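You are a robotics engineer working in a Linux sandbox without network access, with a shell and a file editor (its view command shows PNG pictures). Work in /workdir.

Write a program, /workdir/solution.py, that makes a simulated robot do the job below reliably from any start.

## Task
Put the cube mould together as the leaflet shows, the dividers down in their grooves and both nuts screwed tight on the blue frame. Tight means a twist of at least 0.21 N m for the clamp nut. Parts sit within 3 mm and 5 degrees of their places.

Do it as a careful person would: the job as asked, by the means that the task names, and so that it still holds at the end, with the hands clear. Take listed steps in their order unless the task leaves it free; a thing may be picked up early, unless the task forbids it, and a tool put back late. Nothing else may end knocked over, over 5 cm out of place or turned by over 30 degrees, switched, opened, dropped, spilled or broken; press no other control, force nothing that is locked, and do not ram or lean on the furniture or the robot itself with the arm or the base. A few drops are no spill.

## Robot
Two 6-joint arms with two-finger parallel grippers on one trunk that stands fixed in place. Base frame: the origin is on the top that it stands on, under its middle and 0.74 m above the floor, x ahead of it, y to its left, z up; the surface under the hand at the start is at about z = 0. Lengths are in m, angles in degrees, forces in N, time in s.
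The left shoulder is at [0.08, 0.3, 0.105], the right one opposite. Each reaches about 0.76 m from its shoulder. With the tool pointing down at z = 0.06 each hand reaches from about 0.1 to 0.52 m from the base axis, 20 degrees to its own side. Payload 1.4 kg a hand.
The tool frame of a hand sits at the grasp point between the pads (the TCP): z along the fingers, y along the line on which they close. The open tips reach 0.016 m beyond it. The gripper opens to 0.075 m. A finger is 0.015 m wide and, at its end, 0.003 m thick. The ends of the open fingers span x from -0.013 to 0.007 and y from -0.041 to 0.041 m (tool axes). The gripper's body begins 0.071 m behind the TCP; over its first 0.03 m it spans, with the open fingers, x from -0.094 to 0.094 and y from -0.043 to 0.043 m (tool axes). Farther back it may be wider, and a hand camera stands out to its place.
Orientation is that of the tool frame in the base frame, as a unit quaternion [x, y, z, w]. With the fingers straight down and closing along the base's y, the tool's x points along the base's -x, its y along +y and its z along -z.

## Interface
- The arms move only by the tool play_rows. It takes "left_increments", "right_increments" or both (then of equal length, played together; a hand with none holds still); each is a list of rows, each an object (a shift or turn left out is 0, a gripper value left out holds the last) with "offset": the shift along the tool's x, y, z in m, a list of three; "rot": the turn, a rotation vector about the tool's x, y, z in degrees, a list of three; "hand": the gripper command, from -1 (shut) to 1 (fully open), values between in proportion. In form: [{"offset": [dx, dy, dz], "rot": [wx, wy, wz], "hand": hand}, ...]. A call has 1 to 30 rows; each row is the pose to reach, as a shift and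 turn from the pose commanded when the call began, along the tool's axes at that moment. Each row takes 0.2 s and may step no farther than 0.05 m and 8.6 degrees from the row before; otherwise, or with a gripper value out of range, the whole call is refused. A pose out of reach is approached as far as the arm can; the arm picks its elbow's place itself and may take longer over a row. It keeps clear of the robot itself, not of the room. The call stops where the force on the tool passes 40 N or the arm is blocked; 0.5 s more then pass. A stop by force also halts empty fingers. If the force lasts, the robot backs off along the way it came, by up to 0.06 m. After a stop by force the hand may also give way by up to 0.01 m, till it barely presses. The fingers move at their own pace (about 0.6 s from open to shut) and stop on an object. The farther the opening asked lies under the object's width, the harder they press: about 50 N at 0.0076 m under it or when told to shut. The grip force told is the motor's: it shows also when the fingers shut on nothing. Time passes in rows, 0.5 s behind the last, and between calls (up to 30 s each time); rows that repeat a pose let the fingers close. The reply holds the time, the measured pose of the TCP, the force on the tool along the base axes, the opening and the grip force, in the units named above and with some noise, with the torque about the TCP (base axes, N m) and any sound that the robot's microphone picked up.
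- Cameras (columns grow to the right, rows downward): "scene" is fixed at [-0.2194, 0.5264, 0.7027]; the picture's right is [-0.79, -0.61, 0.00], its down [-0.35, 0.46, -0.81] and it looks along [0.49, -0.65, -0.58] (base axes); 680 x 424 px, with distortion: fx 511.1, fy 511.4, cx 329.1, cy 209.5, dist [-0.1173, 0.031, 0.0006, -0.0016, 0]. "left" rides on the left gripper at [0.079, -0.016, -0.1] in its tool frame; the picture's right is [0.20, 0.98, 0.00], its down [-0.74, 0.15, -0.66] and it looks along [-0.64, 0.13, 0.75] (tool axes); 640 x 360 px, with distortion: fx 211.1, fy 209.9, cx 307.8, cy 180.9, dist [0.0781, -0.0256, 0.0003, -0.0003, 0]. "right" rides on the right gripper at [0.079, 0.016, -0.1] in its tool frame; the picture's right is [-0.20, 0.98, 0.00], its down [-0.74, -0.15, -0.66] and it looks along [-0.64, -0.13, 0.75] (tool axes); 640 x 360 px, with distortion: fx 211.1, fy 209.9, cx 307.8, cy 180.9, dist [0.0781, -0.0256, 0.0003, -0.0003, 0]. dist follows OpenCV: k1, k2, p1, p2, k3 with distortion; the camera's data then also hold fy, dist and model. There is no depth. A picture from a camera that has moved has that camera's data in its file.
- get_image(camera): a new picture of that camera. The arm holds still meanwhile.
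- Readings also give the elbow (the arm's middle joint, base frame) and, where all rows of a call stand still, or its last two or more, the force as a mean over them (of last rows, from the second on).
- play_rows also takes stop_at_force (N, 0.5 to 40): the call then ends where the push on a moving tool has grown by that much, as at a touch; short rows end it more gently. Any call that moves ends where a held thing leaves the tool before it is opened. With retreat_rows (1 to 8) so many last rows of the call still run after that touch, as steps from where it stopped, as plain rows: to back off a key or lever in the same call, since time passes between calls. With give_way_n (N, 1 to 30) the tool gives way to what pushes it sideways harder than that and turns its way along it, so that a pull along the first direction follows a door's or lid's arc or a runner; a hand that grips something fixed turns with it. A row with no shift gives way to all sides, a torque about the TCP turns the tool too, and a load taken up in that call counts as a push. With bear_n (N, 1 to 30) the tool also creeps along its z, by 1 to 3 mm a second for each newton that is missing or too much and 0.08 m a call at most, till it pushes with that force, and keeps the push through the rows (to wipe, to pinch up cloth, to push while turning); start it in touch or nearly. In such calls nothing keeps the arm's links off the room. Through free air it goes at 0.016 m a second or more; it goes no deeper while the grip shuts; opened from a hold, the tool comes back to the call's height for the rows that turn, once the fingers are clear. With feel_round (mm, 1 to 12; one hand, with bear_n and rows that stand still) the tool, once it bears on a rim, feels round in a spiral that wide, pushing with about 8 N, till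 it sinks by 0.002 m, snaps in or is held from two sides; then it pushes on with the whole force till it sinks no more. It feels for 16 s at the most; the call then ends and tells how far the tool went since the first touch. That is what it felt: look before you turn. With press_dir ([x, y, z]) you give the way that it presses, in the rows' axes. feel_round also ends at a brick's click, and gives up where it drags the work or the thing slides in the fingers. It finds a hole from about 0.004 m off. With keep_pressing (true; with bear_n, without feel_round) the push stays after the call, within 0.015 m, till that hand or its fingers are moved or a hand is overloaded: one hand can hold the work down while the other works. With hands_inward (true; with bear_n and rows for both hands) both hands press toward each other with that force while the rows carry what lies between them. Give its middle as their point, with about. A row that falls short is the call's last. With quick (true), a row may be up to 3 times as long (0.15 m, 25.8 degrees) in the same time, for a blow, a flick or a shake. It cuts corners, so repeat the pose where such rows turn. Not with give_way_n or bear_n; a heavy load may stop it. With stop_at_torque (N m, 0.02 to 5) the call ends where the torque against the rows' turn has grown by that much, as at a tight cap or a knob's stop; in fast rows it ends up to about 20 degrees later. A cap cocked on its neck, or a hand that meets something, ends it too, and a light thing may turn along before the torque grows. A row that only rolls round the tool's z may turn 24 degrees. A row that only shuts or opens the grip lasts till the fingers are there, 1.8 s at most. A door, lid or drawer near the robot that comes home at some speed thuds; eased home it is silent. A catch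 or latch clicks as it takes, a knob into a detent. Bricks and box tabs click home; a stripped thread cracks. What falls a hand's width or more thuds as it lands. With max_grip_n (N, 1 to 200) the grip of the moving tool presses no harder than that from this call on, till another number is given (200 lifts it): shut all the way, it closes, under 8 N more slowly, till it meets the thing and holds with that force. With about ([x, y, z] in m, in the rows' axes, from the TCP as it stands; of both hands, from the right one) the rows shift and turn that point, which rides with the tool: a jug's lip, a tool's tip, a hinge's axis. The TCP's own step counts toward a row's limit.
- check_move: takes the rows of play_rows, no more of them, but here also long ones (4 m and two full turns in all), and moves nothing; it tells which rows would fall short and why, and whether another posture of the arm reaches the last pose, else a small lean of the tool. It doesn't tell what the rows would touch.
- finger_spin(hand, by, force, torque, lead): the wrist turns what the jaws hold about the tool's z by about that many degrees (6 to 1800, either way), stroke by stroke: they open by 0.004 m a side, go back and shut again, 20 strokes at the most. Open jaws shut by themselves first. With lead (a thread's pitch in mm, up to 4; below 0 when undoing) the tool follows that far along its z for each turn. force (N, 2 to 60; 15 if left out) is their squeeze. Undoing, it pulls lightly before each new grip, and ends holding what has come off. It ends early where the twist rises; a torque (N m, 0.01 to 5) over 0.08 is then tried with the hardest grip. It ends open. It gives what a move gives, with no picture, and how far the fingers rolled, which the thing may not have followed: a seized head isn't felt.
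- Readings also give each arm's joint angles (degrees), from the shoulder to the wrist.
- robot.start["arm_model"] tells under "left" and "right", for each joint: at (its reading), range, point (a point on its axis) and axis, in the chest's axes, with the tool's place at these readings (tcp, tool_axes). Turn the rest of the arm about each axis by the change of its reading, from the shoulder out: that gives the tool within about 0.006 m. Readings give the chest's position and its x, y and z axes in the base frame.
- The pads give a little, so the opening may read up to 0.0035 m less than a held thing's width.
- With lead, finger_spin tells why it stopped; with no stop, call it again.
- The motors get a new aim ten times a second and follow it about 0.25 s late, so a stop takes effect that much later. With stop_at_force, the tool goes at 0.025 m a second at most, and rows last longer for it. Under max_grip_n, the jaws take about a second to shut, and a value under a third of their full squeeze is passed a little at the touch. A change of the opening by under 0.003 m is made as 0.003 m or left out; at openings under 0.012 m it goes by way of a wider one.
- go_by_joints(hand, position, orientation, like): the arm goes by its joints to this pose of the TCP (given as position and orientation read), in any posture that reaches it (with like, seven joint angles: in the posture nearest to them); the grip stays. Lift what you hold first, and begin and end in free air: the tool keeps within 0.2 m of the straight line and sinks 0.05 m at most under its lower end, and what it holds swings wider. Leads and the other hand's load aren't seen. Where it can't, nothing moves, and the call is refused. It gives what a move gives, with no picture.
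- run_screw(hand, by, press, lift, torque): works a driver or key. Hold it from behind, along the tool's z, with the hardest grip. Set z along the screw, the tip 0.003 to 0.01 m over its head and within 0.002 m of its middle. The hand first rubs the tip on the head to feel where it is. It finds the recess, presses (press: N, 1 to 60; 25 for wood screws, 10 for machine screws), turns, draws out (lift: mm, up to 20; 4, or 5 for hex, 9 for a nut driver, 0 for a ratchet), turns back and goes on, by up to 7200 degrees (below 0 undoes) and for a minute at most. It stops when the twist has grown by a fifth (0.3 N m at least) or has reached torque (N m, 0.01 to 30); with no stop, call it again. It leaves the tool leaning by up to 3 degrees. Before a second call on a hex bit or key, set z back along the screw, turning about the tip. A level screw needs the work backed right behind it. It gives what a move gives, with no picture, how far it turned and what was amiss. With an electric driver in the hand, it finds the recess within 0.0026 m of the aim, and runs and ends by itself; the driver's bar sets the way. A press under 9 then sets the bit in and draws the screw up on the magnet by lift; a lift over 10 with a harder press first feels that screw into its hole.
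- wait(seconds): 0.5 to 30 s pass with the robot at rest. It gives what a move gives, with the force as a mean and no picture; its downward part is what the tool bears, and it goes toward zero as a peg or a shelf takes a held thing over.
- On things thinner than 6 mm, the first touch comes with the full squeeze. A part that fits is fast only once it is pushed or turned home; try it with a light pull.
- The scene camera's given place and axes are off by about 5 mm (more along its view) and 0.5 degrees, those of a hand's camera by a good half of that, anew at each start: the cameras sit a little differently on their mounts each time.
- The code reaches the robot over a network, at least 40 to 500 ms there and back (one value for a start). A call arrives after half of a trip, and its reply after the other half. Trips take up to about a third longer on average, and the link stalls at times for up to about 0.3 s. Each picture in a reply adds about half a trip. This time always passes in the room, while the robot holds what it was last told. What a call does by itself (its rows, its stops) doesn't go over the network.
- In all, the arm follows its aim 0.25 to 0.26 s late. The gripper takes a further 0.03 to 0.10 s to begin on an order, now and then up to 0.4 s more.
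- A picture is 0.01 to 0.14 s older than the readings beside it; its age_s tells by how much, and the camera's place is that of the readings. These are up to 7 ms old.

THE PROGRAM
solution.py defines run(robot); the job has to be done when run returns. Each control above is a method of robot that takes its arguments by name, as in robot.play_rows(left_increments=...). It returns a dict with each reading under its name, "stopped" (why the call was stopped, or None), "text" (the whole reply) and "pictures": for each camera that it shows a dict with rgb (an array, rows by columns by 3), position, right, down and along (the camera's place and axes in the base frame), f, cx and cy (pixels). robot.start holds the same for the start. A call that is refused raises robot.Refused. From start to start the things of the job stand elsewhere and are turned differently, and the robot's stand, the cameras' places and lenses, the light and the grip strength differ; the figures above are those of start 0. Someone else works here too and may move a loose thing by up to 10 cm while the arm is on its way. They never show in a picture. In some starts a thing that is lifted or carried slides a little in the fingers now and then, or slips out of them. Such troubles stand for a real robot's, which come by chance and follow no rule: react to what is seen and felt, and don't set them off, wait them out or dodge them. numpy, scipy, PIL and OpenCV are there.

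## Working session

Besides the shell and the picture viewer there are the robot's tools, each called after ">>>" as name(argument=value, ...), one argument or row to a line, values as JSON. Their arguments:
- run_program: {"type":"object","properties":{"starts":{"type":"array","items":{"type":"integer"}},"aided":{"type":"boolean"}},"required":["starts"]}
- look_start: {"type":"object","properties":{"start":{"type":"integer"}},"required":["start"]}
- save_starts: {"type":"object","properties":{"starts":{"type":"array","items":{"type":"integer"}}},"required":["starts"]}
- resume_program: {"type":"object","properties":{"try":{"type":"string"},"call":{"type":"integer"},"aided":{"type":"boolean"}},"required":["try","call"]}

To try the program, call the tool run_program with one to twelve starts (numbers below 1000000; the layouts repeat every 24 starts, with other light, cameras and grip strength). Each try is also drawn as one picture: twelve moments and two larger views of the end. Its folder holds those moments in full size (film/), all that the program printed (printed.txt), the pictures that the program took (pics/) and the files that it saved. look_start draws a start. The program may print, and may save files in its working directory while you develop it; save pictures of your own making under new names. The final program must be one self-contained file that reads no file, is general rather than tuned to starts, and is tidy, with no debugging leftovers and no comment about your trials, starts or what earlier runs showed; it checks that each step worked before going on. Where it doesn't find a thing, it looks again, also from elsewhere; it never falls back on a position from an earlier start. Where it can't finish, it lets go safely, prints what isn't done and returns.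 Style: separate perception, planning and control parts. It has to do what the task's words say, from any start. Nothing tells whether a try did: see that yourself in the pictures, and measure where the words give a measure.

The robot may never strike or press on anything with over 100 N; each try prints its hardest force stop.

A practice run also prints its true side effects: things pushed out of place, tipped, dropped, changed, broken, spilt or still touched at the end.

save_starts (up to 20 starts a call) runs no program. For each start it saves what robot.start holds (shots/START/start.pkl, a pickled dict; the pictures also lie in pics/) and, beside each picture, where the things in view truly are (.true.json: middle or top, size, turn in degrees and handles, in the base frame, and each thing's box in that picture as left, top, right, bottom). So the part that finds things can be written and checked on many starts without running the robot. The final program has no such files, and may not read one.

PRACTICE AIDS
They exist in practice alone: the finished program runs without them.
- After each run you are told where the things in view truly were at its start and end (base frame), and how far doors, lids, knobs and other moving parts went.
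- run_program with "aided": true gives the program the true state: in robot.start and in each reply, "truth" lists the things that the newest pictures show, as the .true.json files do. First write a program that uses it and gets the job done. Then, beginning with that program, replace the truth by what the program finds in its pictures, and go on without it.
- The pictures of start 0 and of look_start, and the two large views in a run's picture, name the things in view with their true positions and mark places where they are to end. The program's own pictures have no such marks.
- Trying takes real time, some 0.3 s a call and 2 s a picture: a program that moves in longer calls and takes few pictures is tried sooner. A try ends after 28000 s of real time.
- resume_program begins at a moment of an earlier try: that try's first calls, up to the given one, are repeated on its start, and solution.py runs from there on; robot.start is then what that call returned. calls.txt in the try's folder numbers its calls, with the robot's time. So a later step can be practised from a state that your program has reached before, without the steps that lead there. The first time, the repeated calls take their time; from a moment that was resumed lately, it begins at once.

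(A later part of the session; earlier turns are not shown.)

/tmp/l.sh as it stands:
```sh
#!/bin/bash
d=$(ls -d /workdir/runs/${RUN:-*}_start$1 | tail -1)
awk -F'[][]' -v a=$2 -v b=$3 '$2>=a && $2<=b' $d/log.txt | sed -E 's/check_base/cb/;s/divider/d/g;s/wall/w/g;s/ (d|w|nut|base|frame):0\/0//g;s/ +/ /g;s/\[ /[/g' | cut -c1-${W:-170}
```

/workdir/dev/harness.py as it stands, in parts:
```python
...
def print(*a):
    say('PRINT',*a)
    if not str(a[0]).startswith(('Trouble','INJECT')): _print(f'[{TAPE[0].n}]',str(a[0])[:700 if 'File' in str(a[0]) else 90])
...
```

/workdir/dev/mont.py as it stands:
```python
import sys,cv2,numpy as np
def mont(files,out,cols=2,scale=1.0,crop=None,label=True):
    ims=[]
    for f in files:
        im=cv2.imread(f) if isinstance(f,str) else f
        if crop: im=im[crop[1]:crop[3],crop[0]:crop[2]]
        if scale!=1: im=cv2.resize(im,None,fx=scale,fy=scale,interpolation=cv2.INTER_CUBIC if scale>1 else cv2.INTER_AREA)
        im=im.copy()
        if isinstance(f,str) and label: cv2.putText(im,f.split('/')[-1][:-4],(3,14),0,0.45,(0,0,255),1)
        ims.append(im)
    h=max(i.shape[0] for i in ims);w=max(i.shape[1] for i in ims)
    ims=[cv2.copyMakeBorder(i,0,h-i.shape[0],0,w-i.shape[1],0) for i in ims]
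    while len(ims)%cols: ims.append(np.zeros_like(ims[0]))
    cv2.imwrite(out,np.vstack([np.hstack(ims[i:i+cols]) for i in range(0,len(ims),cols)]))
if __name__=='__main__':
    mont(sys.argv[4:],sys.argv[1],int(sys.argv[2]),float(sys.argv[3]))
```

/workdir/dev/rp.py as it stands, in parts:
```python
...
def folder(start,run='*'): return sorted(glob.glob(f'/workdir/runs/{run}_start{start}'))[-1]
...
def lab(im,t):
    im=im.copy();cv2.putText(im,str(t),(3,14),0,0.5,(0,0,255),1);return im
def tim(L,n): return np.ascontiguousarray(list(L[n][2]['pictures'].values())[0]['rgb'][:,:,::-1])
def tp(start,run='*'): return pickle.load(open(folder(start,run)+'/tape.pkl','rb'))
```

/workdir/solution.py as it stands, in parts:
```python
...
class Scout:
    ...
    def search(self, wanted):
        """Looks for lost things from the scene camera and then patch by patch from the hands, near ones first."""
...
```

View /workdir/pics/m.png

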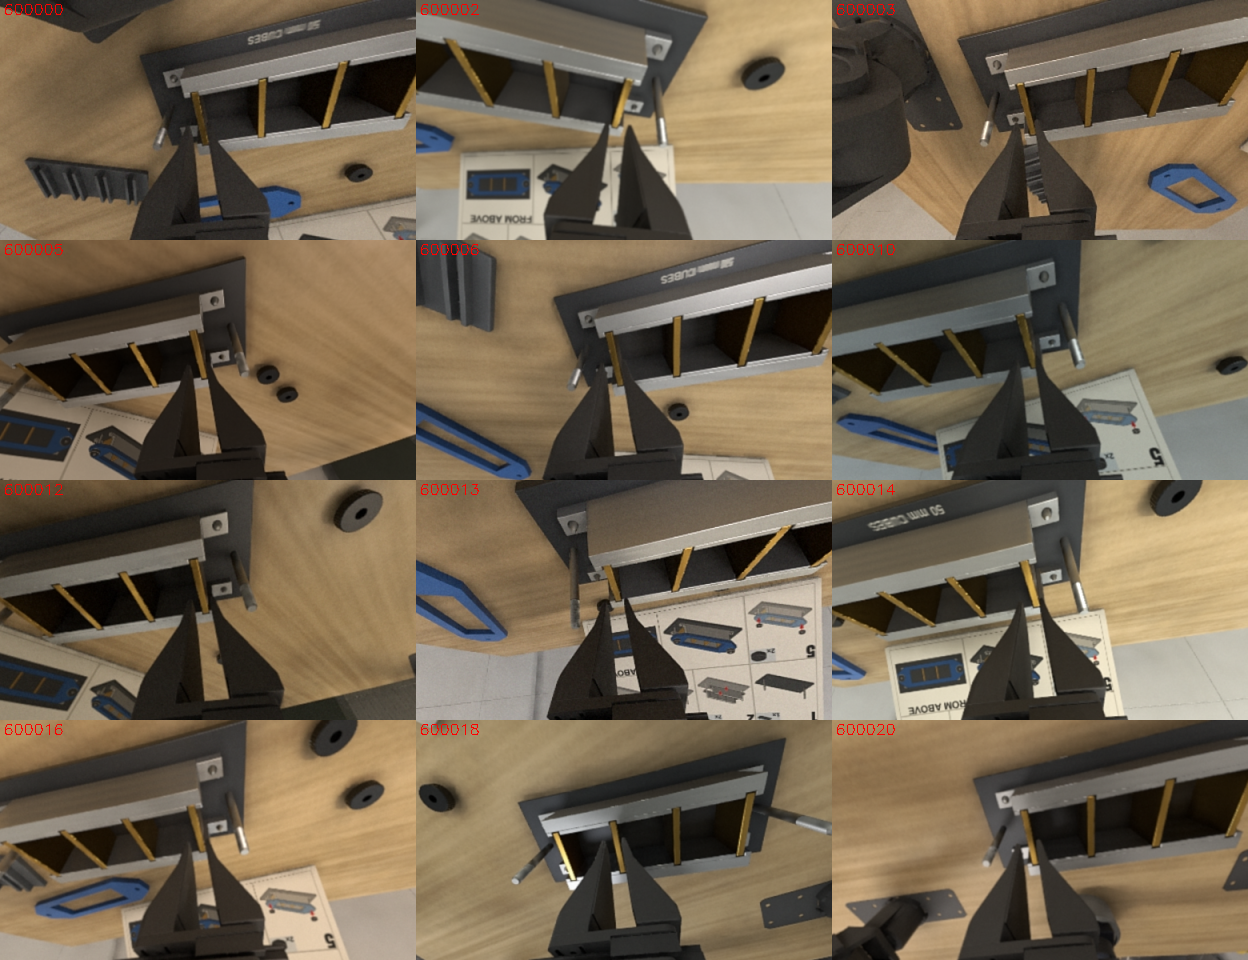

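```bash
cd /workdir; export OMP_NUM_THREADS=1; RUN=038 W=130 /tmp/l.sh 600002 312 352; python3 - <<'E'
import sys,re;sys.path.insert(0,'/workdir/dev')
from rp import *
L=tp(600012,'038');ns=[n for n,e in enumerate(L) if e[0]=='get_image']
log=open(folder(600012,'038')+'/log.txt').read()
print([l[:60] for l in log.split('\n') if 'tighten' in l or 'reach_for' in l],ns[-5:])
ims=[lab(tim(L,n),n) for n in ns[-3:]]+[cv2.resize(cv2.imread(folder(600012,'038')+'/film/11_1287s.png'),(640,360))]
mont(ims,'/workdir/pics/m.png',2)
E
```

```text
[314] work_in True depth [3.61 3.61] miss [0. -0.2 1.9 0.1 -0.4 -0.1] F [0.6 0.3 -1.6]
[315] load True nut:20/27 [0.9 1.5 -6.4]
[315] cb base:95/95 frame:164/188 w:12/12 nut:20/25 d:0/7 d:17/19 d:15/16 
[316] work_in True depth [3.12] miss [-0.3 -0.8 3.9 -0.4 0.2 -0.4] F [0.9 0.3 1.8]
[317] press_down miss [-0.3 -0.9 -0.4 0. -0.1 -0.3] F [1.4 1.1 3.5]
[321] cb nut:40/40 base:91/91 frame:206/217 w:10/10 w:1/9 nut:40/40 nut:23/23 d:0/3 d:1/1 d:4/4 [0.3 -0.5 2.9 -3.8 -0.7 0. ]
[323] cb nut:35/40 base:71/71 frame:244/262 w:8/8 w:1/2 nut:35/40 d:0/15 d:40/48 d:45/48 [-0.3 -0.2 4.3 -1. 5.1 -0. ]
[323] cb nut:35/40 base:71/71 frame:244/262 w:8/8 w:1/2 nut:35/40 d:0/15 d:40/48 d:45/48 [-0.3 -0.2 4.3 -1. 5.1 -0. ]
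[323] PRINT Trouble: the nut does not sit in its place
[325] search []
[325] search []
[325] hold nut left cost 1.4 -> base (0.120,0.000,0.082,0) up [0. 0. 1.]
[325] take_up nut left lean 20 at [-2.74 0. 18.96] width 29 fallen False
[327] cb nut:40/42 base:13/13 frame:82/82 w:0/8 nut:40/42 [-1.8 0.1 1.5 -0.4 1.9 -0.8]
[332] close_on True gap 0.0288 miss [1.1 -1.4 0.1 -0. 0.2 0.1]
[334] take_up gap 0.0288 sag [1.38 -0.11 0.7 ] F [-1.3 0.2 -1.4] M [-0.04 -0.02 -0.02]
[336] load True nut:29/29 [-0.9 2.1 -4.5]
[336] cb base:3/3 frame:99/102 d:0/21 
[339] load True nut:29/29 [-1. 2.3 -4.4]
[339] cb base:14/14 frame:106/110 d:0/17 
[343] work_in True depth [7.04 7.04] miss [0.8 0.3 -1.5 0.1 0.4 0. ] F [1.7 -1.3 -1.1]
[344] load True nut:29/29 [-1.1 2.4 -4.2]
[344] spot left base (0.405,0.223,-0.000,22) [1.6 -1.1 0. 0. 0. 0.3]
[344] cb frame:95/104 w:2/18 nut:0/12 d:0/24 
[345] press_down miss [0.9 -0.2 -0.7 -0.3 -0.5 -0. ] F [4.2 -1.9 4.5]
[349] cb nut:37/42 base:11/11 frame:87/88 nut:37/42 d:0/3 [-0.1 -0.2 -0.2 -0.3 0.5 -0. ]
[349] cb base:11/11 frame:87/88 nut:37/42 d:0/3 
[349] put_in nut [-0.1 -0.1 -0. -0. 0. -0. ]
[349] search []
[349] search []
[351] cb nut:38/42 base:82/92 frame:287/289 w:15/27 nut:13/22 nut:38/42 d:17/42 d:17/42 d:0/21 [-0.5 -0.2 0.2 -0. -0.1 -0. ]
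['[331]   reach_for right span 248 lean 0', '[407]   reach_for right span 236 lean 0', '[490]   reach_for right span 252 lean 0', '[508]   tighten (True, np.float64(0.54))', '[516]   reach_for right span 236 lean 0', '[537]   tighten (True, np.float64(0.56))', '[543]   reach_for right span 252 lean 0', '[563]   tighten (True, np.float64(0.49))', '[569]   reach_for right span 236 lean 0', '[589]   tighten (True, np.float64(0.59))'] [483, 487, 512, 540, 566]
```

View /workdir/pics/m.png

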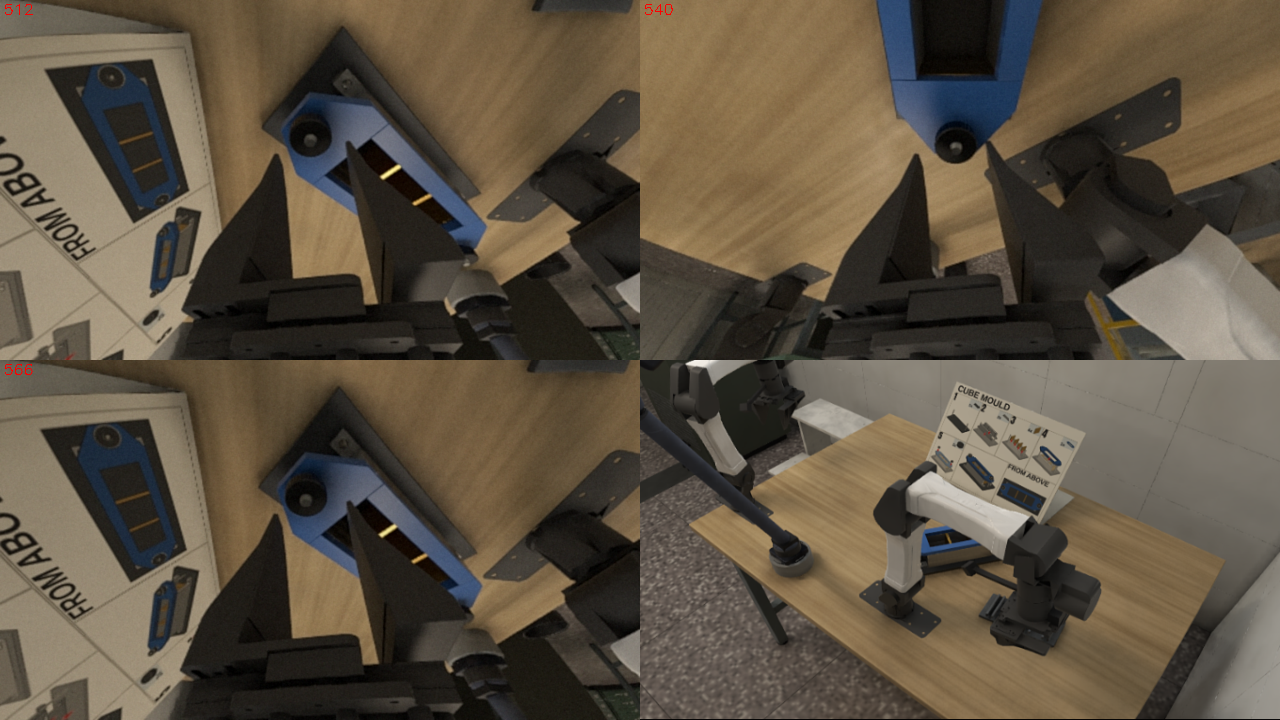

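```bash
cd /workdir; cmp solution.py dev/final_037.py && echo same; python3 - <<'E'
import ast,re,collections
s=open('solution.py').read();t=ast.parse(s)
defs=[n.name for n in ast.walk(t) if isinstance(n,(ast.FunctionDef,ast.ClassDef))]
defs+=[x.id for n in t.body if isinstance(n,ast.Assign) for tg in n.targets for x in ast.walk(tg) if isinstance(x,ast.Name)]
c=collections.Counter(re.findall(r'\w+',s));print('unused:',[d for d in defs if c[d]<2])
print([l.strip() for l in s.split('\n') if re.search(r'(?i)\b(trial|debug|todo|earlier run|start \d|practice|layout|tuned)\b',l)])
E
```

```text
same
unused: ['run']
[]
```

>>> run_program(
  starts=[216,217,218,219,220,221,222,223,224,225,226,227],
)

```text
start 216: the program ran to its end; ended at 1446 s after 592 calls; force stops 0; side effects: none; picture: runs/039_start216/film.png
truly, at the start (base frame, m): mould base middle [0.215, -0.244, 0.047], turned -106.0 degrees; grooved wall middle [0.313, 0.184, 0.025], turned 15.0 degrees; grooved wall middle [0.232, 0.069, 0.025], turned -7.0 degrees; mould divider middle [0.281, -0.502, 0.035], turned -126.0 degrees; mould divider middle [0.255, -0.537, 0.035], turned -126.0 degrees; mould divider middle [0.23, -0.573, 0.035], turned -126.0 degrees; mould divider middle [0.204, -0.608, 0.035], turned -126.0 degrees; filling frame middle [0.415, -0.386, 0.006], turned -100.0 degrees; clamp nut middle [0.405, 0.025, 0.008], turned -39.0 degrees; clamp nut middle [0.4, -0.168, 0.008], turned 137.0 degrees; leaflet middle [0.598, -0.259, 0.133], turned -91.0 degrees; divider holder middle [0.242, -0.555, 0.011], turned -126.0 degrees
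truly, at the end (base frame, m): mould base middle [0.215, -0.244, 0.047], turned -106.0 degrees; grooved wall middle [0.184, -0.235, 0.037], turned 74.0 degrees; grooved wall middle [0.247, -0.254, 0.037], turned -106.0 degrees; filling frame middle [0.215, -0.244, 0.068], turned 74.0 degrees; clamp nut middle [0.248, -0.129, 0.082], turned -83.0 degrees; clamp nut middle [0.181, -0.36, 0.082], turned 43.0 degrees; divider holder middle [0.242, -0.555, 0.011], turned -126.0 degrees
The mould is assembled.

start 217: the program ran to its end; ended at 3264 s after 1490 calls; force stops 0; side effects: none; picture: runs/039_start217/film.png
truly, at the start (base frame, m): mould base middle [0.333, -0.265, 0.047], turned 133.0 degrees; grooved wall middle [0.503, 0.125, 0.025], turned -15.0 degrees; grooved wall middle [0.138, 0.014, 0.025], turned -99.0 degrees; mould divider middle [0.178, -0.46, 0.035], turned -67.0 degrees; mould divider middle [0.195, -0.5, 0.035], turned -67.0 degrees; mould divider middle [0.213, -0.541, 0.035], turned -67.0 degrees; mould divider middle [0.23, -0.581, 0.035], turned -67.0 degrees; filling frame middle [0.377, -0.597, 0.006], turned -72.0 degrees; clamp nut middle [0.451, -0.045, 0.008], turned -11.0 degrees; clamp nut middle [0.341, -0.022, 0.008], turned 24.0 degrees; leaflet middle [0.604, -0.25, 0.133], turned -90.0 degrees; divider holder middle [0.204, -0.52, 0.011], turned -67.0 degrees
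truly, at the end (base frame, m): mould base middle [0.334, -0.265, 0.047], turned 133.0 degrees; grooved wall middle [0.166, -0.035, 0.025], turned 53.0 degrees; grooved wall middle [0.31, -0.309, 0.02], turned -179.0 degrees; mould divider middle [0.178, -0.46, 0.035], turned -67.0 degrees; mould divider middle [0.195, -0.5, 0.035], turned -67.0 degrees; mould divider middle [0.213, -0.541, 0.035], turned -67.0 degrees; mould divider middle [0.23, -0.581, 0.035], turned -67.0 degrees; filling frame middle [0.377, -0.597, 0.006], turned -72.0 degrees; clamp nut middle [0.451, -0.045, 0.008], turned -11.0 degrees; clamp nut middle [0.341, -0.022, 0.008], turned 24.0 degrees; divider holder middle [0.204, -0.52, 0.011], turned -67.0 degrees
Trouble: the right arm was stopped: stopped in row 11 (right hand): the held thing left the tool; the commanded pose is now the measured one
Trouble: the wall was not gripped
Trouble: the wall does not go into its place
Trouble: the wall does not go into its place
Trouble: the wall does not go into its place
Trouble: the wall does not go into its place
Trouble: the wall does not go into its place
Trouble: the wall does not go into its place
Trouble: the wall does not go into its place
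Trouble: the wall does not go into its place
Trouble: the wall does not go into its place
Trouble: the wall does not go into its place
Trouble: the wall does not go into its place
Trouble: the wall does not go into its place
Trouble: the wall does not go into its place
Trouble: the wall does not go into its place
Trouble: the wall does not go into its place
Trouble: the wall does not go into its place
Trouble: the wall does not go into its place
Giving up: the wall does not go into its place
Not done: a wall is not in its place; a wall is not in its place; a divider is not in its place; a divider is not in its place; a divider is not in its place; a divider is not in its place; a frame is not in its place; a nut is not in its place; a nut is not in its place

start 218: the program ran to its end; ended at 1268 s after 620 calls; force stops 0; side effects: none; picture: runs/039_start218/film.png
truly, at the start (base frame, m): mould base middle [0.395, 0.221, 0.047], turned 22.0 degrees; grooved wall middle [0.707, 0.228, 0.025], turned 153.0 degrees; grooved wall middle [0.495, 0.543, 0.025], turned -175.0 degrees; mould divider middle [0.219, 0.097, 0.035], turned -132.0 degrees; mould divider middle [0.19, 0.064, 0.035], turned -132.0 degrees; mould divider middle [0.16, 0.031, 0.035], turned -132.0 degrees; mould divider middle [0.131, -0.001, 0.035], turned -132.0 degrees; filling frame middle [0.202, -0.123, 0.006], turned -135.0 degrees; clamp nut middle [0.33, 0.384, 0.008], turned 43.0 degrees; clamp nut middle [0.586, 0.324, 0.008], turned 46.0 degrees; leaflet middle [0.535, -0.027, 0.133], turned -138.0 degrees; divider holder middle [0.175, 0.048, 0.011], turned -132.0 degrees
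truly, at the end (base frame, m): mould base middle [0.395, 0.221, 0.047], turned 22.0 degrees; grooved wall middle [0.383, 0.252, 0.037], turned 22.0 degrees; grooved wall middle [0.408, 0.191, 0.037], turned -158.0 degrees; mould divider middle [0.473, 0.253, 0.037], turned -158.0 degrees; mould divider middle [0.421, 0.231, 0.037], turned -158.0 degrees; mould divider middle [0.37, 0.211, 0.037], turned -158.0 degrees; filling frame middle [0.395, 0.221, 0.068], turned 22.0 degrees; clamp nut middle [0.284, 0.177, 0.082], turned 35.0 degrees; clamp nut middle [0.507, 0.266, 0.082], turned 126.0 degrees
The mould is assembled.

start 219: the program ran to its end; ended at 1702 s after 839 calls; force stops 0; side effects: none; picture: runs/039_start219/film.png
truly, at the start (base frame, m): mould base middle [0.274, -0.324, 0.047], turned 8.0 degrees; grooved wall middle [0.444, 0.089, 0.025], turned -39.0 degrees; grooved wall middle [0.145, 0.009, 0.025], turned -70.0 degrees; mould divider middle [0.18, -0.465, 0.035], turned -66.0 degrees; mould divider middle [0.197, -0.505, 0.035], turned -66.0 degrees; mould divider middle [0.215, -0.546, 0.035], turned -66.0 degrees; mould divider middle [0.233, -0.586, 0.035], turned -66.0 degrees; filling frame middle [0.528, -0.602, 0.006], turned -39.0 degrees; clamp nut middle [0.38, -0.145, 0.008], turned -175.0 degrees; clamp nut middle [0.386, -0.196, 0.008], turned 111.0 degrees; leaflet middle [0.604, -0.253, 0.133], turned -88.0 degrees; divider holder middle [0.206, -0.525, 0.011], turned -66.0 degrees
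truly, at the end (base frame, m): mould base middle [0.274, -0.324, 0.047], turned 8.0 degrees; grooved wall middle [0.269, -0.291, 0.037], turned 8.0 degrees; grooved wall middle [0.279, -0.356, 0.037], turned -172.0 degrees; mould divider middle [0.357, -0.312, 0.037], turned -171.0 degrees; mould divider middle [0.301, -0.321, 0.037], turned 8.0 degrees; mould divider middle [0.246, -0.328, 0.037], turned -172.0 degrees; filling frame middle [0.274, -0.324, 0.068], turned 8.0 degrees; clamp nut middle [0.392, -0.307, 0.082], turned -30.0 degrees; clamp nut middle [0.155, -0.341, 0.082], turned -3.0 degrees; divider holder middle [0.206, -0.523, 0.011], turned -67.0 degrees
The mould is assembled.

start 220: the program ran to its end; ended at 1516 s after 674 calls; force stops 0; side effects: none; picture: runs/039_start220/film.png
truly, at the start (base frame, m): mould base middle [0.238, -0.1, 0.047], turned 157.0 degrees; grooved wall middle [0.351, 0.144, 0.025], turned -119.0 degrees; grooved wall middle [0.229, 0.213, 0.025], turned 104.0 degrees; mould divider middle [0.256, -0.283, 0.035], turned -81.0 degrees; mould divider middle [0.263, -0.326, 0.035], turned -81.0 degrees; mould divider middle [0.27, -0.37, 0.035], turned -81.0 degrees; mould divider middle [0.276, -0.413, 0.035], turned -81.0 degrees; filling frame middle [0.42, -0.514, 0.006], turned -176.0 degrees; clamp nut middle [0.091, 0.128, 0.008], turned 178.0 degrees; divider holder middle [0.266, -0.348, 0.011], turned -81.0 degrees; leaflet middle [0.546, -0.078, 0.133], turned -93.0 degrees
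truly, at the end (base frame, m): mould base middle [0.238, -0.1, 0.047], turned 157.0 degrees; grooved wall middle [0.251, -0.07, 0.037], turned -23.0 degrees; grooved wall middle [0.225, -0.131, 0.037], turned 157.0 degrees; mould divider middle [0.213, -0.089, 0.037], turned -23.0 degrees; mould divider middle [0.264, -0.111, 0.037], turned -23.0 degrees; mould divider middle [0.315, -0.133, 0.037], turned -23.0 degrees; filling frame middle [0.238, -0.1, 0.068], turned -24.0 degrees; clamp nut middle [0.128, -0.053, 0.082], turned -114.0 degrees; clamp nut middle [0.348, -0.148, 0.082], turned 76.0 degrees; divider holder middle [0.266, -0.348, 0.011], turned -81.0 degrees
Trouble: the nut is not where it was
The mould is assembled.

start 221: the program ran to its end; ended at 1225 s after 590 calls; force stops 0; side effects: none; picture: runs/039_start221/film.png
truly, at the start (base frame, m): mould base middle [0.311, -0.266, 0.047], turned 131.0 degrees; grooved wall middle [0.488, 0.106, 0.025], turned 170.0 degrees; grooved wall middle [0.127, 0.086, 0.025], turned 86.0 degrees; mould divider middle [0.196, -0.483, 0.035], turned -124.0 degrees; mould divider middle [0.172, -0.519, 0.035], turned -124.0 degrees; mould divider middle [0.147, -0.556, 0.035], turned -124.0 degrees; mould divider middle [0.123, -0.593, 0.035], turned -124.0 degrees; filling frame middle [0.465, -0.593, 0.006], turned 26.0 degrees; clamp nut middle [0.287, -0.021, 0.008], turned 34.0 degrees; clamp nut middle [0.269, -0.081, 0.008], turned -156.0 degrees; leaflet middle [0.567, -0.242, 0.133], turned -90.0 degrees; divider holder middle [0.16, -0.538, 0.011], turned -124.0 degrees
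truly, at the end (base frame, m): mould base middle [0.311, -0.266, 0.047], turned 131.0 degrees; grooved wall middle [0.286, -0.288, 0.037], turned 131.0 degrees; grooved wall middle [0.337, -0.245, 0.037], turned -49.0 degrees; mould divider middle [0.256, -0.204, 0.037], turned -50.0 degrees; mould divider middle [0.294, -0.245, 0.037], turned -50.0 degrees; mould divider middle [0.33, -0.288, 0.037], turned -50.0 degrees; mould divider middle [0.367, -0.33, 0.037], turned -49.0 degrees; filling frame middle [0.311, -0.266, 0.068], turned -49.0 degrees; clamp nut middle [0.39, -0.357, 0.082], turned 77.0 degrees; clamp nut middle [0.233, -0.175, 0.082], turned 179.0 degrees; divider holder middle [0.16, -0.537, 0.011], turned -124.0 degrees
Trouble: the frame is not where it was
The mould is assembled.

start 222: the program ran to its end; ended at 1293 s after 578 calls; force stops 0; side effects: none; picture: runs/039_start222/film.png
truly, at the start (base frame, m): mould base middle [0.255, -0.07, 0.047], turned -76.0 degrees; grooved wall middle [0.405, 0.237, 0.025], turned 169.0 degrees; grooved wall middle [0.231, 0.258, 0.025], turned -88.0 degrees; mould divider middle [0.231, -0.303, 0.035], turned -113.0 degrees; mould divider middle [0.213, -0.343, 0.035], turned -113.0 degrees; mould divider middle [0.196, -0.384, 0.035], turned -113.0 degrees; mould divider middle [0.179, -0.424, 0.035], turned -113.0 degrees; filling frame middle [0.504, -0.424, 0.006], turned -143.0 degrees; clamp nut middle [0.156, 0.138, 0.008], turned -92.0 degrees; clamp nut middle [0.387, -0.049, 0.008], turned -168.0 degrees; divider holder middle [0.205, -0.364, 0.011], turned -113.0 degrees; leaflet middle [0.605, -0.058, 0.133], turned -89.0 degrees
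truly, at the end (base frame, m): mould base middle [0.255, -0.07, 0.047], turned -76.0 degrees; grooved wall middle [0.223, -0.078, 0.037], turned 105.0 degrees; grooved wall middle [0.287, -0.061, 0.037], turned -75.0 degrees; mould divider middle [0.234, 0.012, 0.037], turned -75.0 degrees; mould divider middle [0.277, -0.151, 0.037], turned -75.0 degrees; mould divider middle [0.262, -0.097, 0.037], turned -75.0 degrees; mould divider middle [0.248, -0.042, 0.037], turned -75.0 degrees; filling frame middle [0.255, -0.07, 0.068], turned -75.0 degrees; clamp nut middle [0.225, 0.047, 0.082], turned 47.0 degrees; clamp nut middle [0.285, -0.186, 0.082], turned 69.0 degrees; divider holder middle [0.205, -0.364, 0.011], turned -113.0 degrees
The mould is assembled.

start 223: the program ran to its end; ended at 1310 s after 576 calls; force stops 0; side effects: none; picture: runs/039_start223/film.png
truly, at the start (base frame, m): mould base middle [0.304, -0.065, 0.047], turned -95.0 degrees; grooved wall middle [0.232, 0.256, 0.025], turned 85.0 degrees; grooved wall middle [0.44, 0.267, 0.025], turned -4.0 degrees; mould divider middle [0.232, -0.255, 0.035], turned -103.0 degrees; mould divider middle [0.222, -0.298, 0.035], turned -103.0 degrees; mould divider middle [0.212, -0.341, 0.035], turned -103.0 degrees; mould divider middle [0.202, -0.384, 0.035], turned -103.0 degrees; filling frame middle [0.374, -0.45, 0.006], turned -92.0 degrees; clamp nut middle [0.409, -0.094, 0.008], turned 112.0 degrees; clamp nut middle [0.091, 0.116, 0.008], turned 162.0 degrees; divider holder middle [0.217, -0.32, 0.011], turned -103.0 degrees; leaflet middle [0.601, -0.037, 0.133], turned -93.0 degrees
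truly, at the end (base frame, m): mould base middle [0.304, -0.065, 0.047], turned -95.0 degrees; grooved wall middle [0.271, -0.063, 0.037], turned 85.0 degrees; grooved wall middle [0.337, -0.068, 0.037], turned -95.0 degrees; mould divider middle [0.307, -0.038, 0.037], turned -95.0 degrees; mould divider middle [0.301, -0.094, 0.037], turned -95.0 degrees; mould divider middle [0.312, 0.018, 0.037], turned 86.0 degrees; mould divider middle [0.296, -0.15, 0.037], turned -95.0 degrees; filling frame middle [0.304, -0.065, 0.068], turned 85.0 degrees; clamp nut middle [0.293, -0.185, 0.082], turned -74.0 degrees; clamp nut middle [0.314, 0.054, 0.082], turned -16.0 degrees; divider holder middle [0.217, -0.32, 0.011], turned -103.0 degrees
The mould is assembled.

start 224: the program ran to its end; ended at 1374 s after 652 calls; force stops 0; side effects: none; picture: runs/039_start224/film.png
truly, at the start (base frame, m): mould base middle [0.242, 0.115, 0.047], turned 160.0 degrees; grooved wall middle [0.449, 0.169, 0.025], turned 97.0 degrees; grooved wall middle [0.253, 0.383, 0.025], turned 4.0 degrees; mould divider middle [0.26, -0.171, 0.035], turned -90.0 degrees; mould divider middle [0.261, -0.215, 0.035], turned -90.0 degrees; mould divider middle [0.261, -0.259, 0.035], turned -90.0 degrees; mould divider middle [0.261, -0.303, 0.035], turned -90.0 degrees; filling frame middle [0.456, -0.366, 0.006], turned 138.0 degrees; clamp nut middle [0.506, 0.409, 0.008], turned 156.0 degrees; clamp nut middle [0.361, 0.312, 0.008], turned 3.0 degrees; divider holder middle [0.261, -0.237, 0.011], turned -90.0 degrees; leaflet middle [0.601, 0.147, 0.133], turned -88.0 degrees
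truly, at the end (base frame, m): mould base middle [0.242, 0.115, 0.047], turned 160.0 degrees; grooved wall middle [0.231, 0.084, 0.037], turned 160.0 degrees; grooved wall middle [0.254, 0.146, 0.037], turned -20.0 degrees; mould divider middle [0.163, 0.143, 0.037], turned -21.0 degrees; mould divider middle [0.268, 0.105, 0.037], turned -21.0 degrees; mould divider middle [0.216, 0.124, 0.037], turned -21.0 degrees; filling frame middle [0.242, 0.115, 0.068], turned 160.0 degrees; clamp nut middle [0.13, 0.156, 0.082], turned 22.0 degrees; clamp nut middle [0.355, 0.073, 0.082], turned 40.0 degrees
The mould is assembled.

start 225: the program ran to its end; ended at 1284 s after 568 calls; force stops 0; side effects: none; picture: runs/039_start225/film.png
truly, at the start (base frame, m): mould base middle [0.239, -0.02, 0.047], turned 83.0 degrees; grooved wall middle [0.369, 0.382, 0.025], turned 113.0 degrees; grooved wall middle [0.109, 0.064, 0.025], turned 95.0 degrees; mould divider middle [0.231, -0.216, 0.035], turned -73.0 degrees; mould divider middle [0.243, -0.258, 0.035], turned -73.0 degrees; mould divider middle [0.256, -0.301, 0.035], turned -73.0 degrees; mould divider middle [0.268, -0.343, 0.035], turned -73.0 degrees; filling frame middle [0.458, -0.369, 0.006], turned -71.0 degrees; clamp nut middle [0.233, 0.213, 0.008], turned -41.0 degrees; clamp nut middle [0.403, 0.089, 0.008], turned -95.0 degrees; divider holder middle [0.249, -0.279, 0.011], turned -73.0 degrees; leaflet middle [0.559, 0.001, 0.133], turned -90.0 degrees
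truly, at the end (base frame, m): mould base middle [0.239, -0.02, 0.047], turned 83.0 degrees; grooved wall middle [0.272, -0.025, 0.037], turned -97.0 degrees; grooved wall middle [0.207, -0.016, 0.037], turned 83.0 degrees; mould divider middle [0.229, -0.104, 0.037], turned -98.0 degrees; mould divider middle [0.236, -0.048, 0.037], turned -98.0 degrees; mould divider middle [0.243, 0.008, 0.037], turned -97.0 degrees; mould divider middle [0.25, 0.063, 0.037], turned -97.0 degrees; filling frame middle [0.239, -0.021, 0.068], turned 83.0 degrees; clamp nut middle [0.254, 0.099, 0.082], turned -44.0 degrees; clamp nut middle [0.225, -0.139, 0.082], turned 91.0 degrees; divider holder middle [0.25, -0.28, 0.011], turned -73.0 degrees
The mould is assembled.

start 226: the program ran to its end; ended at 1348 s after 610 calls; force stops 0; side effects: none; picture: runs/039_start226/film.png
truly, at the start (base frame, m): mould base middle [0.295, -0.058, 0.047], turned 72.0 degrees; grooved wall middle [0.42, 0.206, 0.025], turned 89.0 degrees; grooved wall middle [0.217, 0.229, 0.025], turned -106.0 degrees; mould divider middle [0.264, -0.302, 0.035], turned -95.0 degrees; mould divider middle [0.26, -0.346, 0.035], turned -95.0 degrees; mould divider middle [0.257, -0.39, 0.035], turned -95.0 degrees; mould divider middle [0.253, -0.433, 0.035], turned -95.0 degrees; filling frame middle [0.468, -0.38, 0.006], turned -3.0 degrees; clamp nut middle [0.309, 0.149, 0.008], turned 120.0 degrees; clamp nut middle [0.546, 0.235, 0.008], turned 31.0 degrees; divider holder middle [0.259, -0.368, 0.011], turned -95.0 degrees; leaflet middle [0.572, -0.098, 0.133], turned -92.0 degrees
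truly, at the end (base frame, m): mould base middle [0.295, -0.058, 0.047], turned 72.0 degrees; grooved wall middle [0.326, -0.068, 0.037], turned -108.0 degrees; grooved wall middle [0.264, -0.049, 0.037], turned 72.0 degrees; mould divider middle [0.287, -0.085, 0.037], turned -108.0 degrees; mould divider middle [0.304, -0.031, 0.037], turned -107.0 degrees; mould divider middle [0.32, 0.022, 0.037], turned -108.0 degrees; filling frame middle [0.296, -0.058, 0.068], turned 72.0 degrees; clamp nut middle [0.259, -0.173, 0.082], turned 39.0 degrees; clamp nut middle [0.332, 0.056, 0.082], turned -44.0 degrees; divider holder middle [0.259, -0.368, 0.011], turned -95.0 degrees
Trouble: the left arm was stopped: stopped in row 6 (left hand): the held thing left the tool; the commanded pose is now the measured one
The mould is assembled.

start 227: the program ran to its end; ended at 1550 s after 691 calls; force stops 0; side effects: none; picture: runs/039_start227/film.png
truly, at the start (base frame, m): mould base middle [0.296, -0.095, 0.047], turned 101.0 degrees; grooved wall middle [0.454, 0.23, 0.025], turned -162.0 degrees; grooved wall middle [0.223, 0.252, 0.025], turned -88.0 degrees; mould divider middle [0.153, -0.394, 0.035], turned -59.0 degrees; mould divider middle [0.176, -0.432, 0.035], turned -59.0 degrees; mould divider middle [0.198, -0.47, 0.035], turned -59.0 degrees; mould divider middle [0.22, -0.508, 0.035], turned -59.0 degrees; filling frame middle [0.388, -0.564, 0.006], turned -90.0 degrees; clamp nut middle [0.137, 0.01, 0.008], turned -24.0 degrees; clamp nut middle [0.103, -0.091, 0.008], turned -133.0 degrees; divider holder middle [0.187, -0.451, 0.011], turned -59.0 degrees; leaflet middle [0.547, -0.057, 0.133], turned -98.0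 degrees
truly, at the end (base frame, m): mould base middle [0.296, -0.095, 0.047], turned 101.0 degrees; grooved wall middle [0.264, -0.102, 0.037], turned 101.0 degrees; grooved wall middle [0.329, -0.089, 0.037], turned -79.0 degrees; mould divider middle [0.313, -0.178, 0.037], turned -79.0 degrees; mould divider middle [0.291, -0.068, 0.037], turned -79.0 degrees; mould divider middle [0.302, -0.123, 0.037], turned -79.0 degrees; mould divider middle [0.279, -0.013, 0.037], turned -79.0 degrees; filling frame middle [0.297, -0.095, 0.068], turned 101.0 degrees; clamp nut middle [0.273, 0.023, 0.082], turned 17.0 degrees; clamp nut middle [0.32, -0.213, 0.082], turned 18.0 degrees; divider holder middle [0.186, -0.45, 0.011], turned -59.0 degrees
Trouble: the left arm was stopped: stopped in row 2 (left hand): the held thing left the tool; the commanded pose is now the measured one
Trouble: the nut is not where it was
The mould is assembled.
```

```bash
cd /workdir/runs/039_start217; ls pics | head -60 | tr '\n' ' '; grep -n -i "left the tool\|stopped\|thud" calls.txt | head -5; sed -n 1,3p calls.txt | cut -c1-200; cd /workdir; cat src/d_tfallen.py
```

```text
000_left.json 000_left.png 000_right.json 000_right.png 000_scene.json 000_scene.png 012_scene.json 012_scene.png 015_left.json 015_left.png 017_left.json 017_left.png 020_left.json 020_left.png 023_left.json 023_left.png 027_right.json 027_right.png 030_right.json 030_right.png 032_right.json 032_right.png 034_right.json 034_right.png 037_right.json 037_right.png 040_right.json 040_right.png 043_right.json 043_right.png 047_left.json 047_left.png 050_left.json 050_left.png 054_right.json 054_right.png 065_right.json 065_right.png 073_right.json 073_right.png 076_right.json 076_right.png 078_right.json 078_right.png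 081_right.json 081_right.png 083_right.json 083_right.png 086_right.json 086_right.png 099_right.json 099_right.png 1009_right.json 1009_right.png 1012_right.json 1012_right.png 101_right.json 101_right.png 1022_right.json 1022_right.png 1 3.2 s play_rows
2 5.0 s play_rows
3 6.2 s play_rows
# ======================================================================================
# Perception: a thing that has fallen and may lie in any way
# ======================================================================================

LEVELS = (0.0, 0.009, 0.02, 0.035, 0.055, 0.09)
DIRECTIONS = unit(np.random.default_rng(0).normal(size=(400, 3)))
# Each round of the search: poses kept, steps, tries in a step, longest move, points on the thing, blur.
ROUNDS = ((120, 10, 6, 0.014, 100, 2.5), (30, 15, 10, 0.007, 250, 1.5), (8, 25, 16, 0.003, 700, 0.7))


@functools.cache
def skin(shape, count):
    """Points spread evenly over a thing, their normals as long as their areas, and the DIRECTIONS they show from."""
    hulls = [ConvexHull(body) for body in shape.solids.bodies]
    corners = np.vstack([hull.points[hull.simplices] for hull in hulls])
    areas = np.linalg.norm(np.cross(corners[:, 1] - corners[:, 0], corners[:, 2] - corners[:, 0]), axis=1) / 2
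    marks = (np.arange(count) + 0.5) / count * areas.sum()
    faces = np.searchsorted(areas.cumsum(), marks)
    out, across = np.sqrt((areas.cumsum()[faces] - marks) / areas[faces]), np.arange(count) * 0.618034 % 1
    points = np.einsum("ni,nij->nj", np.c_[1 - out, out * (1 - across), out * across], corners[faces])
    normals = np.vstack([hull.equations[:, :3] for hull in hulls])[faces]
    shown = np.array([~shape.solids.hide(points + normals * 0.1 * MM, direction, 0.0) for direction in DIRECTIONS])
    return points, normals * areas.sum() / count, shown


class Sight(Overview):
    """What one picture tells of a thing near a place.

    There are two images of signs, for the faces that mirror the ceiling and for the others. A sign is
    positive where such a face would explain what no known thing does, and negative where it cannot be.
    """

    def __init__(self, world, view, thing, place):
        super().__init__(world, view)
        self.shape = shape = thing.shape
        spots, light = self.spots(0.0), view.colours.mean(2)
        colour = COLOURS[shape]
        unlike = [thing] + [other for other in world.things if COLOURS.get(other.shape, colour) != colour]
        near = (world.table.distance(spots) < -0.015) & (np.hypot(*(spots - place).T[:2]) < 0.2 + shape.solids.radius)
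        above = self.spots(WALL_TOP + 4 * MM)
        on_frame = world.hidden(view, self.eye, above, [thing], 0)
        on_frame &= ~world.hidden(view, self.eye, above, unlike, 2.5 * MM)
        unexplained = self.image(near & (on_frame | ~world.hidden(view, self.eye, spots, unlike, 2.5 * MM)))
        upper = lower = np.where(self.kinds & colour, unexplained, view.glare - 1.0)
        if shape is WALL:
            lower = -1.0 * ((self.kinds == WOOD) & (light > 0.8))
        if shape is NUT:
            dark, shade = np.float32(self.kinds == DARK), np.log(light + 0.03)
            shade -= cv2.GaussianBlur(shade * dark, (0, 0), 5) / (cv2.GaussianBlur(dark, (0, 0), 5) + 1e-3)
            upper, lower = (upper + sign * np.clip(8 * shade, -2, 2) * dark * self.image(near) for sign in (1, -1))
        self.cover = self.image(np.max([np.where(world.hidden(view, self.eye, self.spots(level), [thing]), level, -0.01)
                                        for level in LEVELS], axis=0))
        signs = np.float32(np.dstack([upper, lower]))
        self.blurred = functools.cache(lambda blur: np.dstack([cv2.GaussianBlur(signs, (0, 0), blur), self.cover]))

    def support(self, frames, count, blur):
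        """For each pose: the sum of the signs over the pixels that the thing would show in, and their number."""
        points, normals, shown = skin(self.shape, count)
        relative = inverse(self.eye) @ frames
        seen = points @ relative[:, :3, :3].swapaxes(1, 2) + relative[:, None, :3, 3]
        normals = normals @ relative[:, :3, :3].swapaxes(1, 2)
        pixels = self.view.project(seen.reshape(-1, 3)).reshape(len(frames), -1, 2).astype(np.float32)
        upper, lower, cover = cv2.remap(self.blurred(blur), pixels, None, cv2.INTER_LINEAR,
                                        borderValue=(0, 0, 1)).transpose(2, 0, 1)
        up, slant = self.eye[2, :3], -np.einsum("fni,fni->fn", seen, normals)
        towards = -np.einsum("fi,fij->fj", seen.mean(1), relative[:, :3, :3])
        areas = np.maximum(slant, 0) / np.maximum(seen[..., 2], 0.05) ** 3 * self.view.focal.prod()
        areas *= shown[(towards @ DIRECTIONS.T).argmax(1)] & (seen @ up + self.eye[2, 3] > cover)
        skyward = seen @ up + 2 * slant * (normals @ up) / (normals[0, 0] @ normals[0, 0]) > 0
        if self.shape is NUT:
            skyward &= np.hypot(*points.T[:2]) > STUD_RADIUS
        return np.array([(areas * np.where(skyward, upper, lower)).sum(1), areas.sum(1)])

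    def guesses(self, random, count):
        """Poses that put some point of the thing on a positive sign; half of them lie square to the table."""
        rows, columns = np.nonzero((self.blurred(2.5)[..., :2].max(2) > 0.4) & (self.cover < 0.8 * LEVELS[-1]))
        if not len(rows):
            return np.zeros((0, 4, 4))
        pixels = random.choice(np.c_[columns, rows], count)
        rays = self.view.rays(pixels) @ self.eye[:3, :3].T
        heights = np.maximum(self.cover[pixels[:, 1], pixels[:, 0]], 0) + 0.07 * random.random(count) ** 2
        spots = self.eye[:3, 3] + rays * ((heights - self.eye[2, 3]) / rays[:, 2])[:, None]
        tilts = Rotation.create_group("O")[random.integers(0, 24, count)]
        tilts = Rotation.from_rotvec(random.normal(0, 0.4, (count, 3)) * random.integers(0, 2, (count, 1))) * tilts
        turns = Rotation.from_rotvec(np.outer(random.uniform(-np.pi, np.pi, count), Z)) * tilts
        frames = np.tile(np.eye(4), (count, 1, 1))
        frames[:, :3, :3] = turns.as_matrix()
        frames[:, :3, 3] = spots - turns.apply(random.choice(skin(self.shape, 100)[0], count))
        return frames


def above_table(shape, frames):
    frames[:, 2, 3] -= np.minimum((frames[:, 2, :3] @ shape.solids.corners.T).min(1) + frames[:, 2, 3], 0)
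    return frames


def jiggled(shape, frames, longest, random):
    """The poses, each moved a little along or about some of the thing's own axes."""
    moves = random.normal(size=(len(frames), 6)) * (random.random((len(frames), 6)) < 0.5)
    moves *= longest * random.uniform(0.1, 1, (len(frames), 1)) / 2
    half = shape.solids.high - shape.solids.centre
    steps = np.tile(np.eye(4), (len(frames), 1, 1))
    steps[:, :3, :3] = Rotation.from_rotvec(1.5 * moves[:, 3:] / np.sqrt(half @ half - half ** 2)).as_matrix()
    steps[:, :3, 3] = moves[:, :3] + shape.solids.centre - steps[:, :3, :3] @ shape.solids.centre
    return above_table(shape, frames @ steps)


def squared(shape, frame):
    """The pose tilted so that its steepest axis is upright."""
    steepest = frame[:3, np.abs(frame[2, :3]).argmax()]
    tilt = Rotation.align_vectors(Z * np.sign(steepest[2]), steepest)[0].as_rotvec()
    return nudge(np.r_[0, 0, 0, tilt], apply(frame, shape.solids.centre)) @ frame


def rested(world, shape, frame):
    """The pose moved a little up or down till it just rests on something, and how far it then is from resting."""
    blockers = [(thing.shape.solids, inverse(world.pose(thing))) for thing in world.things]

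    def misfit(height):
        rows = moved_balls(raised(frame, height), shape.balls)
        gaps = [solids.clearance(moved_balls(local, rows), FAR) for solids, local in blockers]
        return abs(min(rows[:, 2].min(), *gaps))
    height = min(np.arange(-4, 4.1, 0.5) * MM, key=lambda height: misfit(height) + 0.3 * abs(height))
    return raised(frame, height), misfit(height) + 0.3 * abs(height)


def mean_sign(sights, frame):
    """How far the pictures speak for a pose (positive) or against it (negative)."""
    signs, area = sum(sight.support(frame[None], *ROUNDS[-1][-2:])[:, 0] for sight in sights)
    return signs / max(area, 500)


def find_fallen(world, sights):
    """The pose that best explains the pictures, or None if none does so well. A square lie is the likelier."""
    if len(sights) < 2:
        return None
    shape, random = sights[0].shape, np.random.default_rng(0)
    frames = above_table(shape, np.vstack([np.eye(4)[None]] + [sight.guesses(random, 3000) for sight in sights]))
    for kept, steps, tries, longest, *detail in ROUNDS:
        def rate(poses):
            square = np.abs(poses[:, 2, :3]).max(1) > np.cos(0.5 * DEG)
            prior = 1 + square * (0.2 if shape is NUT else 0.02) - 0.08 * (shape is WALL) * (poses[:, 2, 2] < -0.7)
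            return prior * sum(sight.support(poses, *detail)[0] for sight in sights)
        frames = frames[np.argsort(-rate(frames))[:kept]]
        best = [frame @ flip for frame in frames[:kept // 4] for flip in shape.half_turns()]
        frames = above_table(shape, np.vstack([frames, best, [squared(shape, frame) for frame in best]]))
        for _ in range(steps):
            trials = jiggled(shape, np.repeat(frames, tries, axis=0), longest, random).reshape(-1, tries, 4, 4)
            trials[:, 0] = frames
            frames = trials[np.arange(len(frames)), rate(trials.reshape(-1, 4, 4)).reshape(-1, tries).argmax(1)]
    rests, misfits = zip(*(rested(world, shape, frame) for frame in frames))
    best = np.argmax(rate(frames) * (1 - np.minimum(misfits, 0.006) / 0.04))
    return rests[best] if mean_sign(sights, frames[best]) > (0.85 if shape is NUT else 0.22) else None
```

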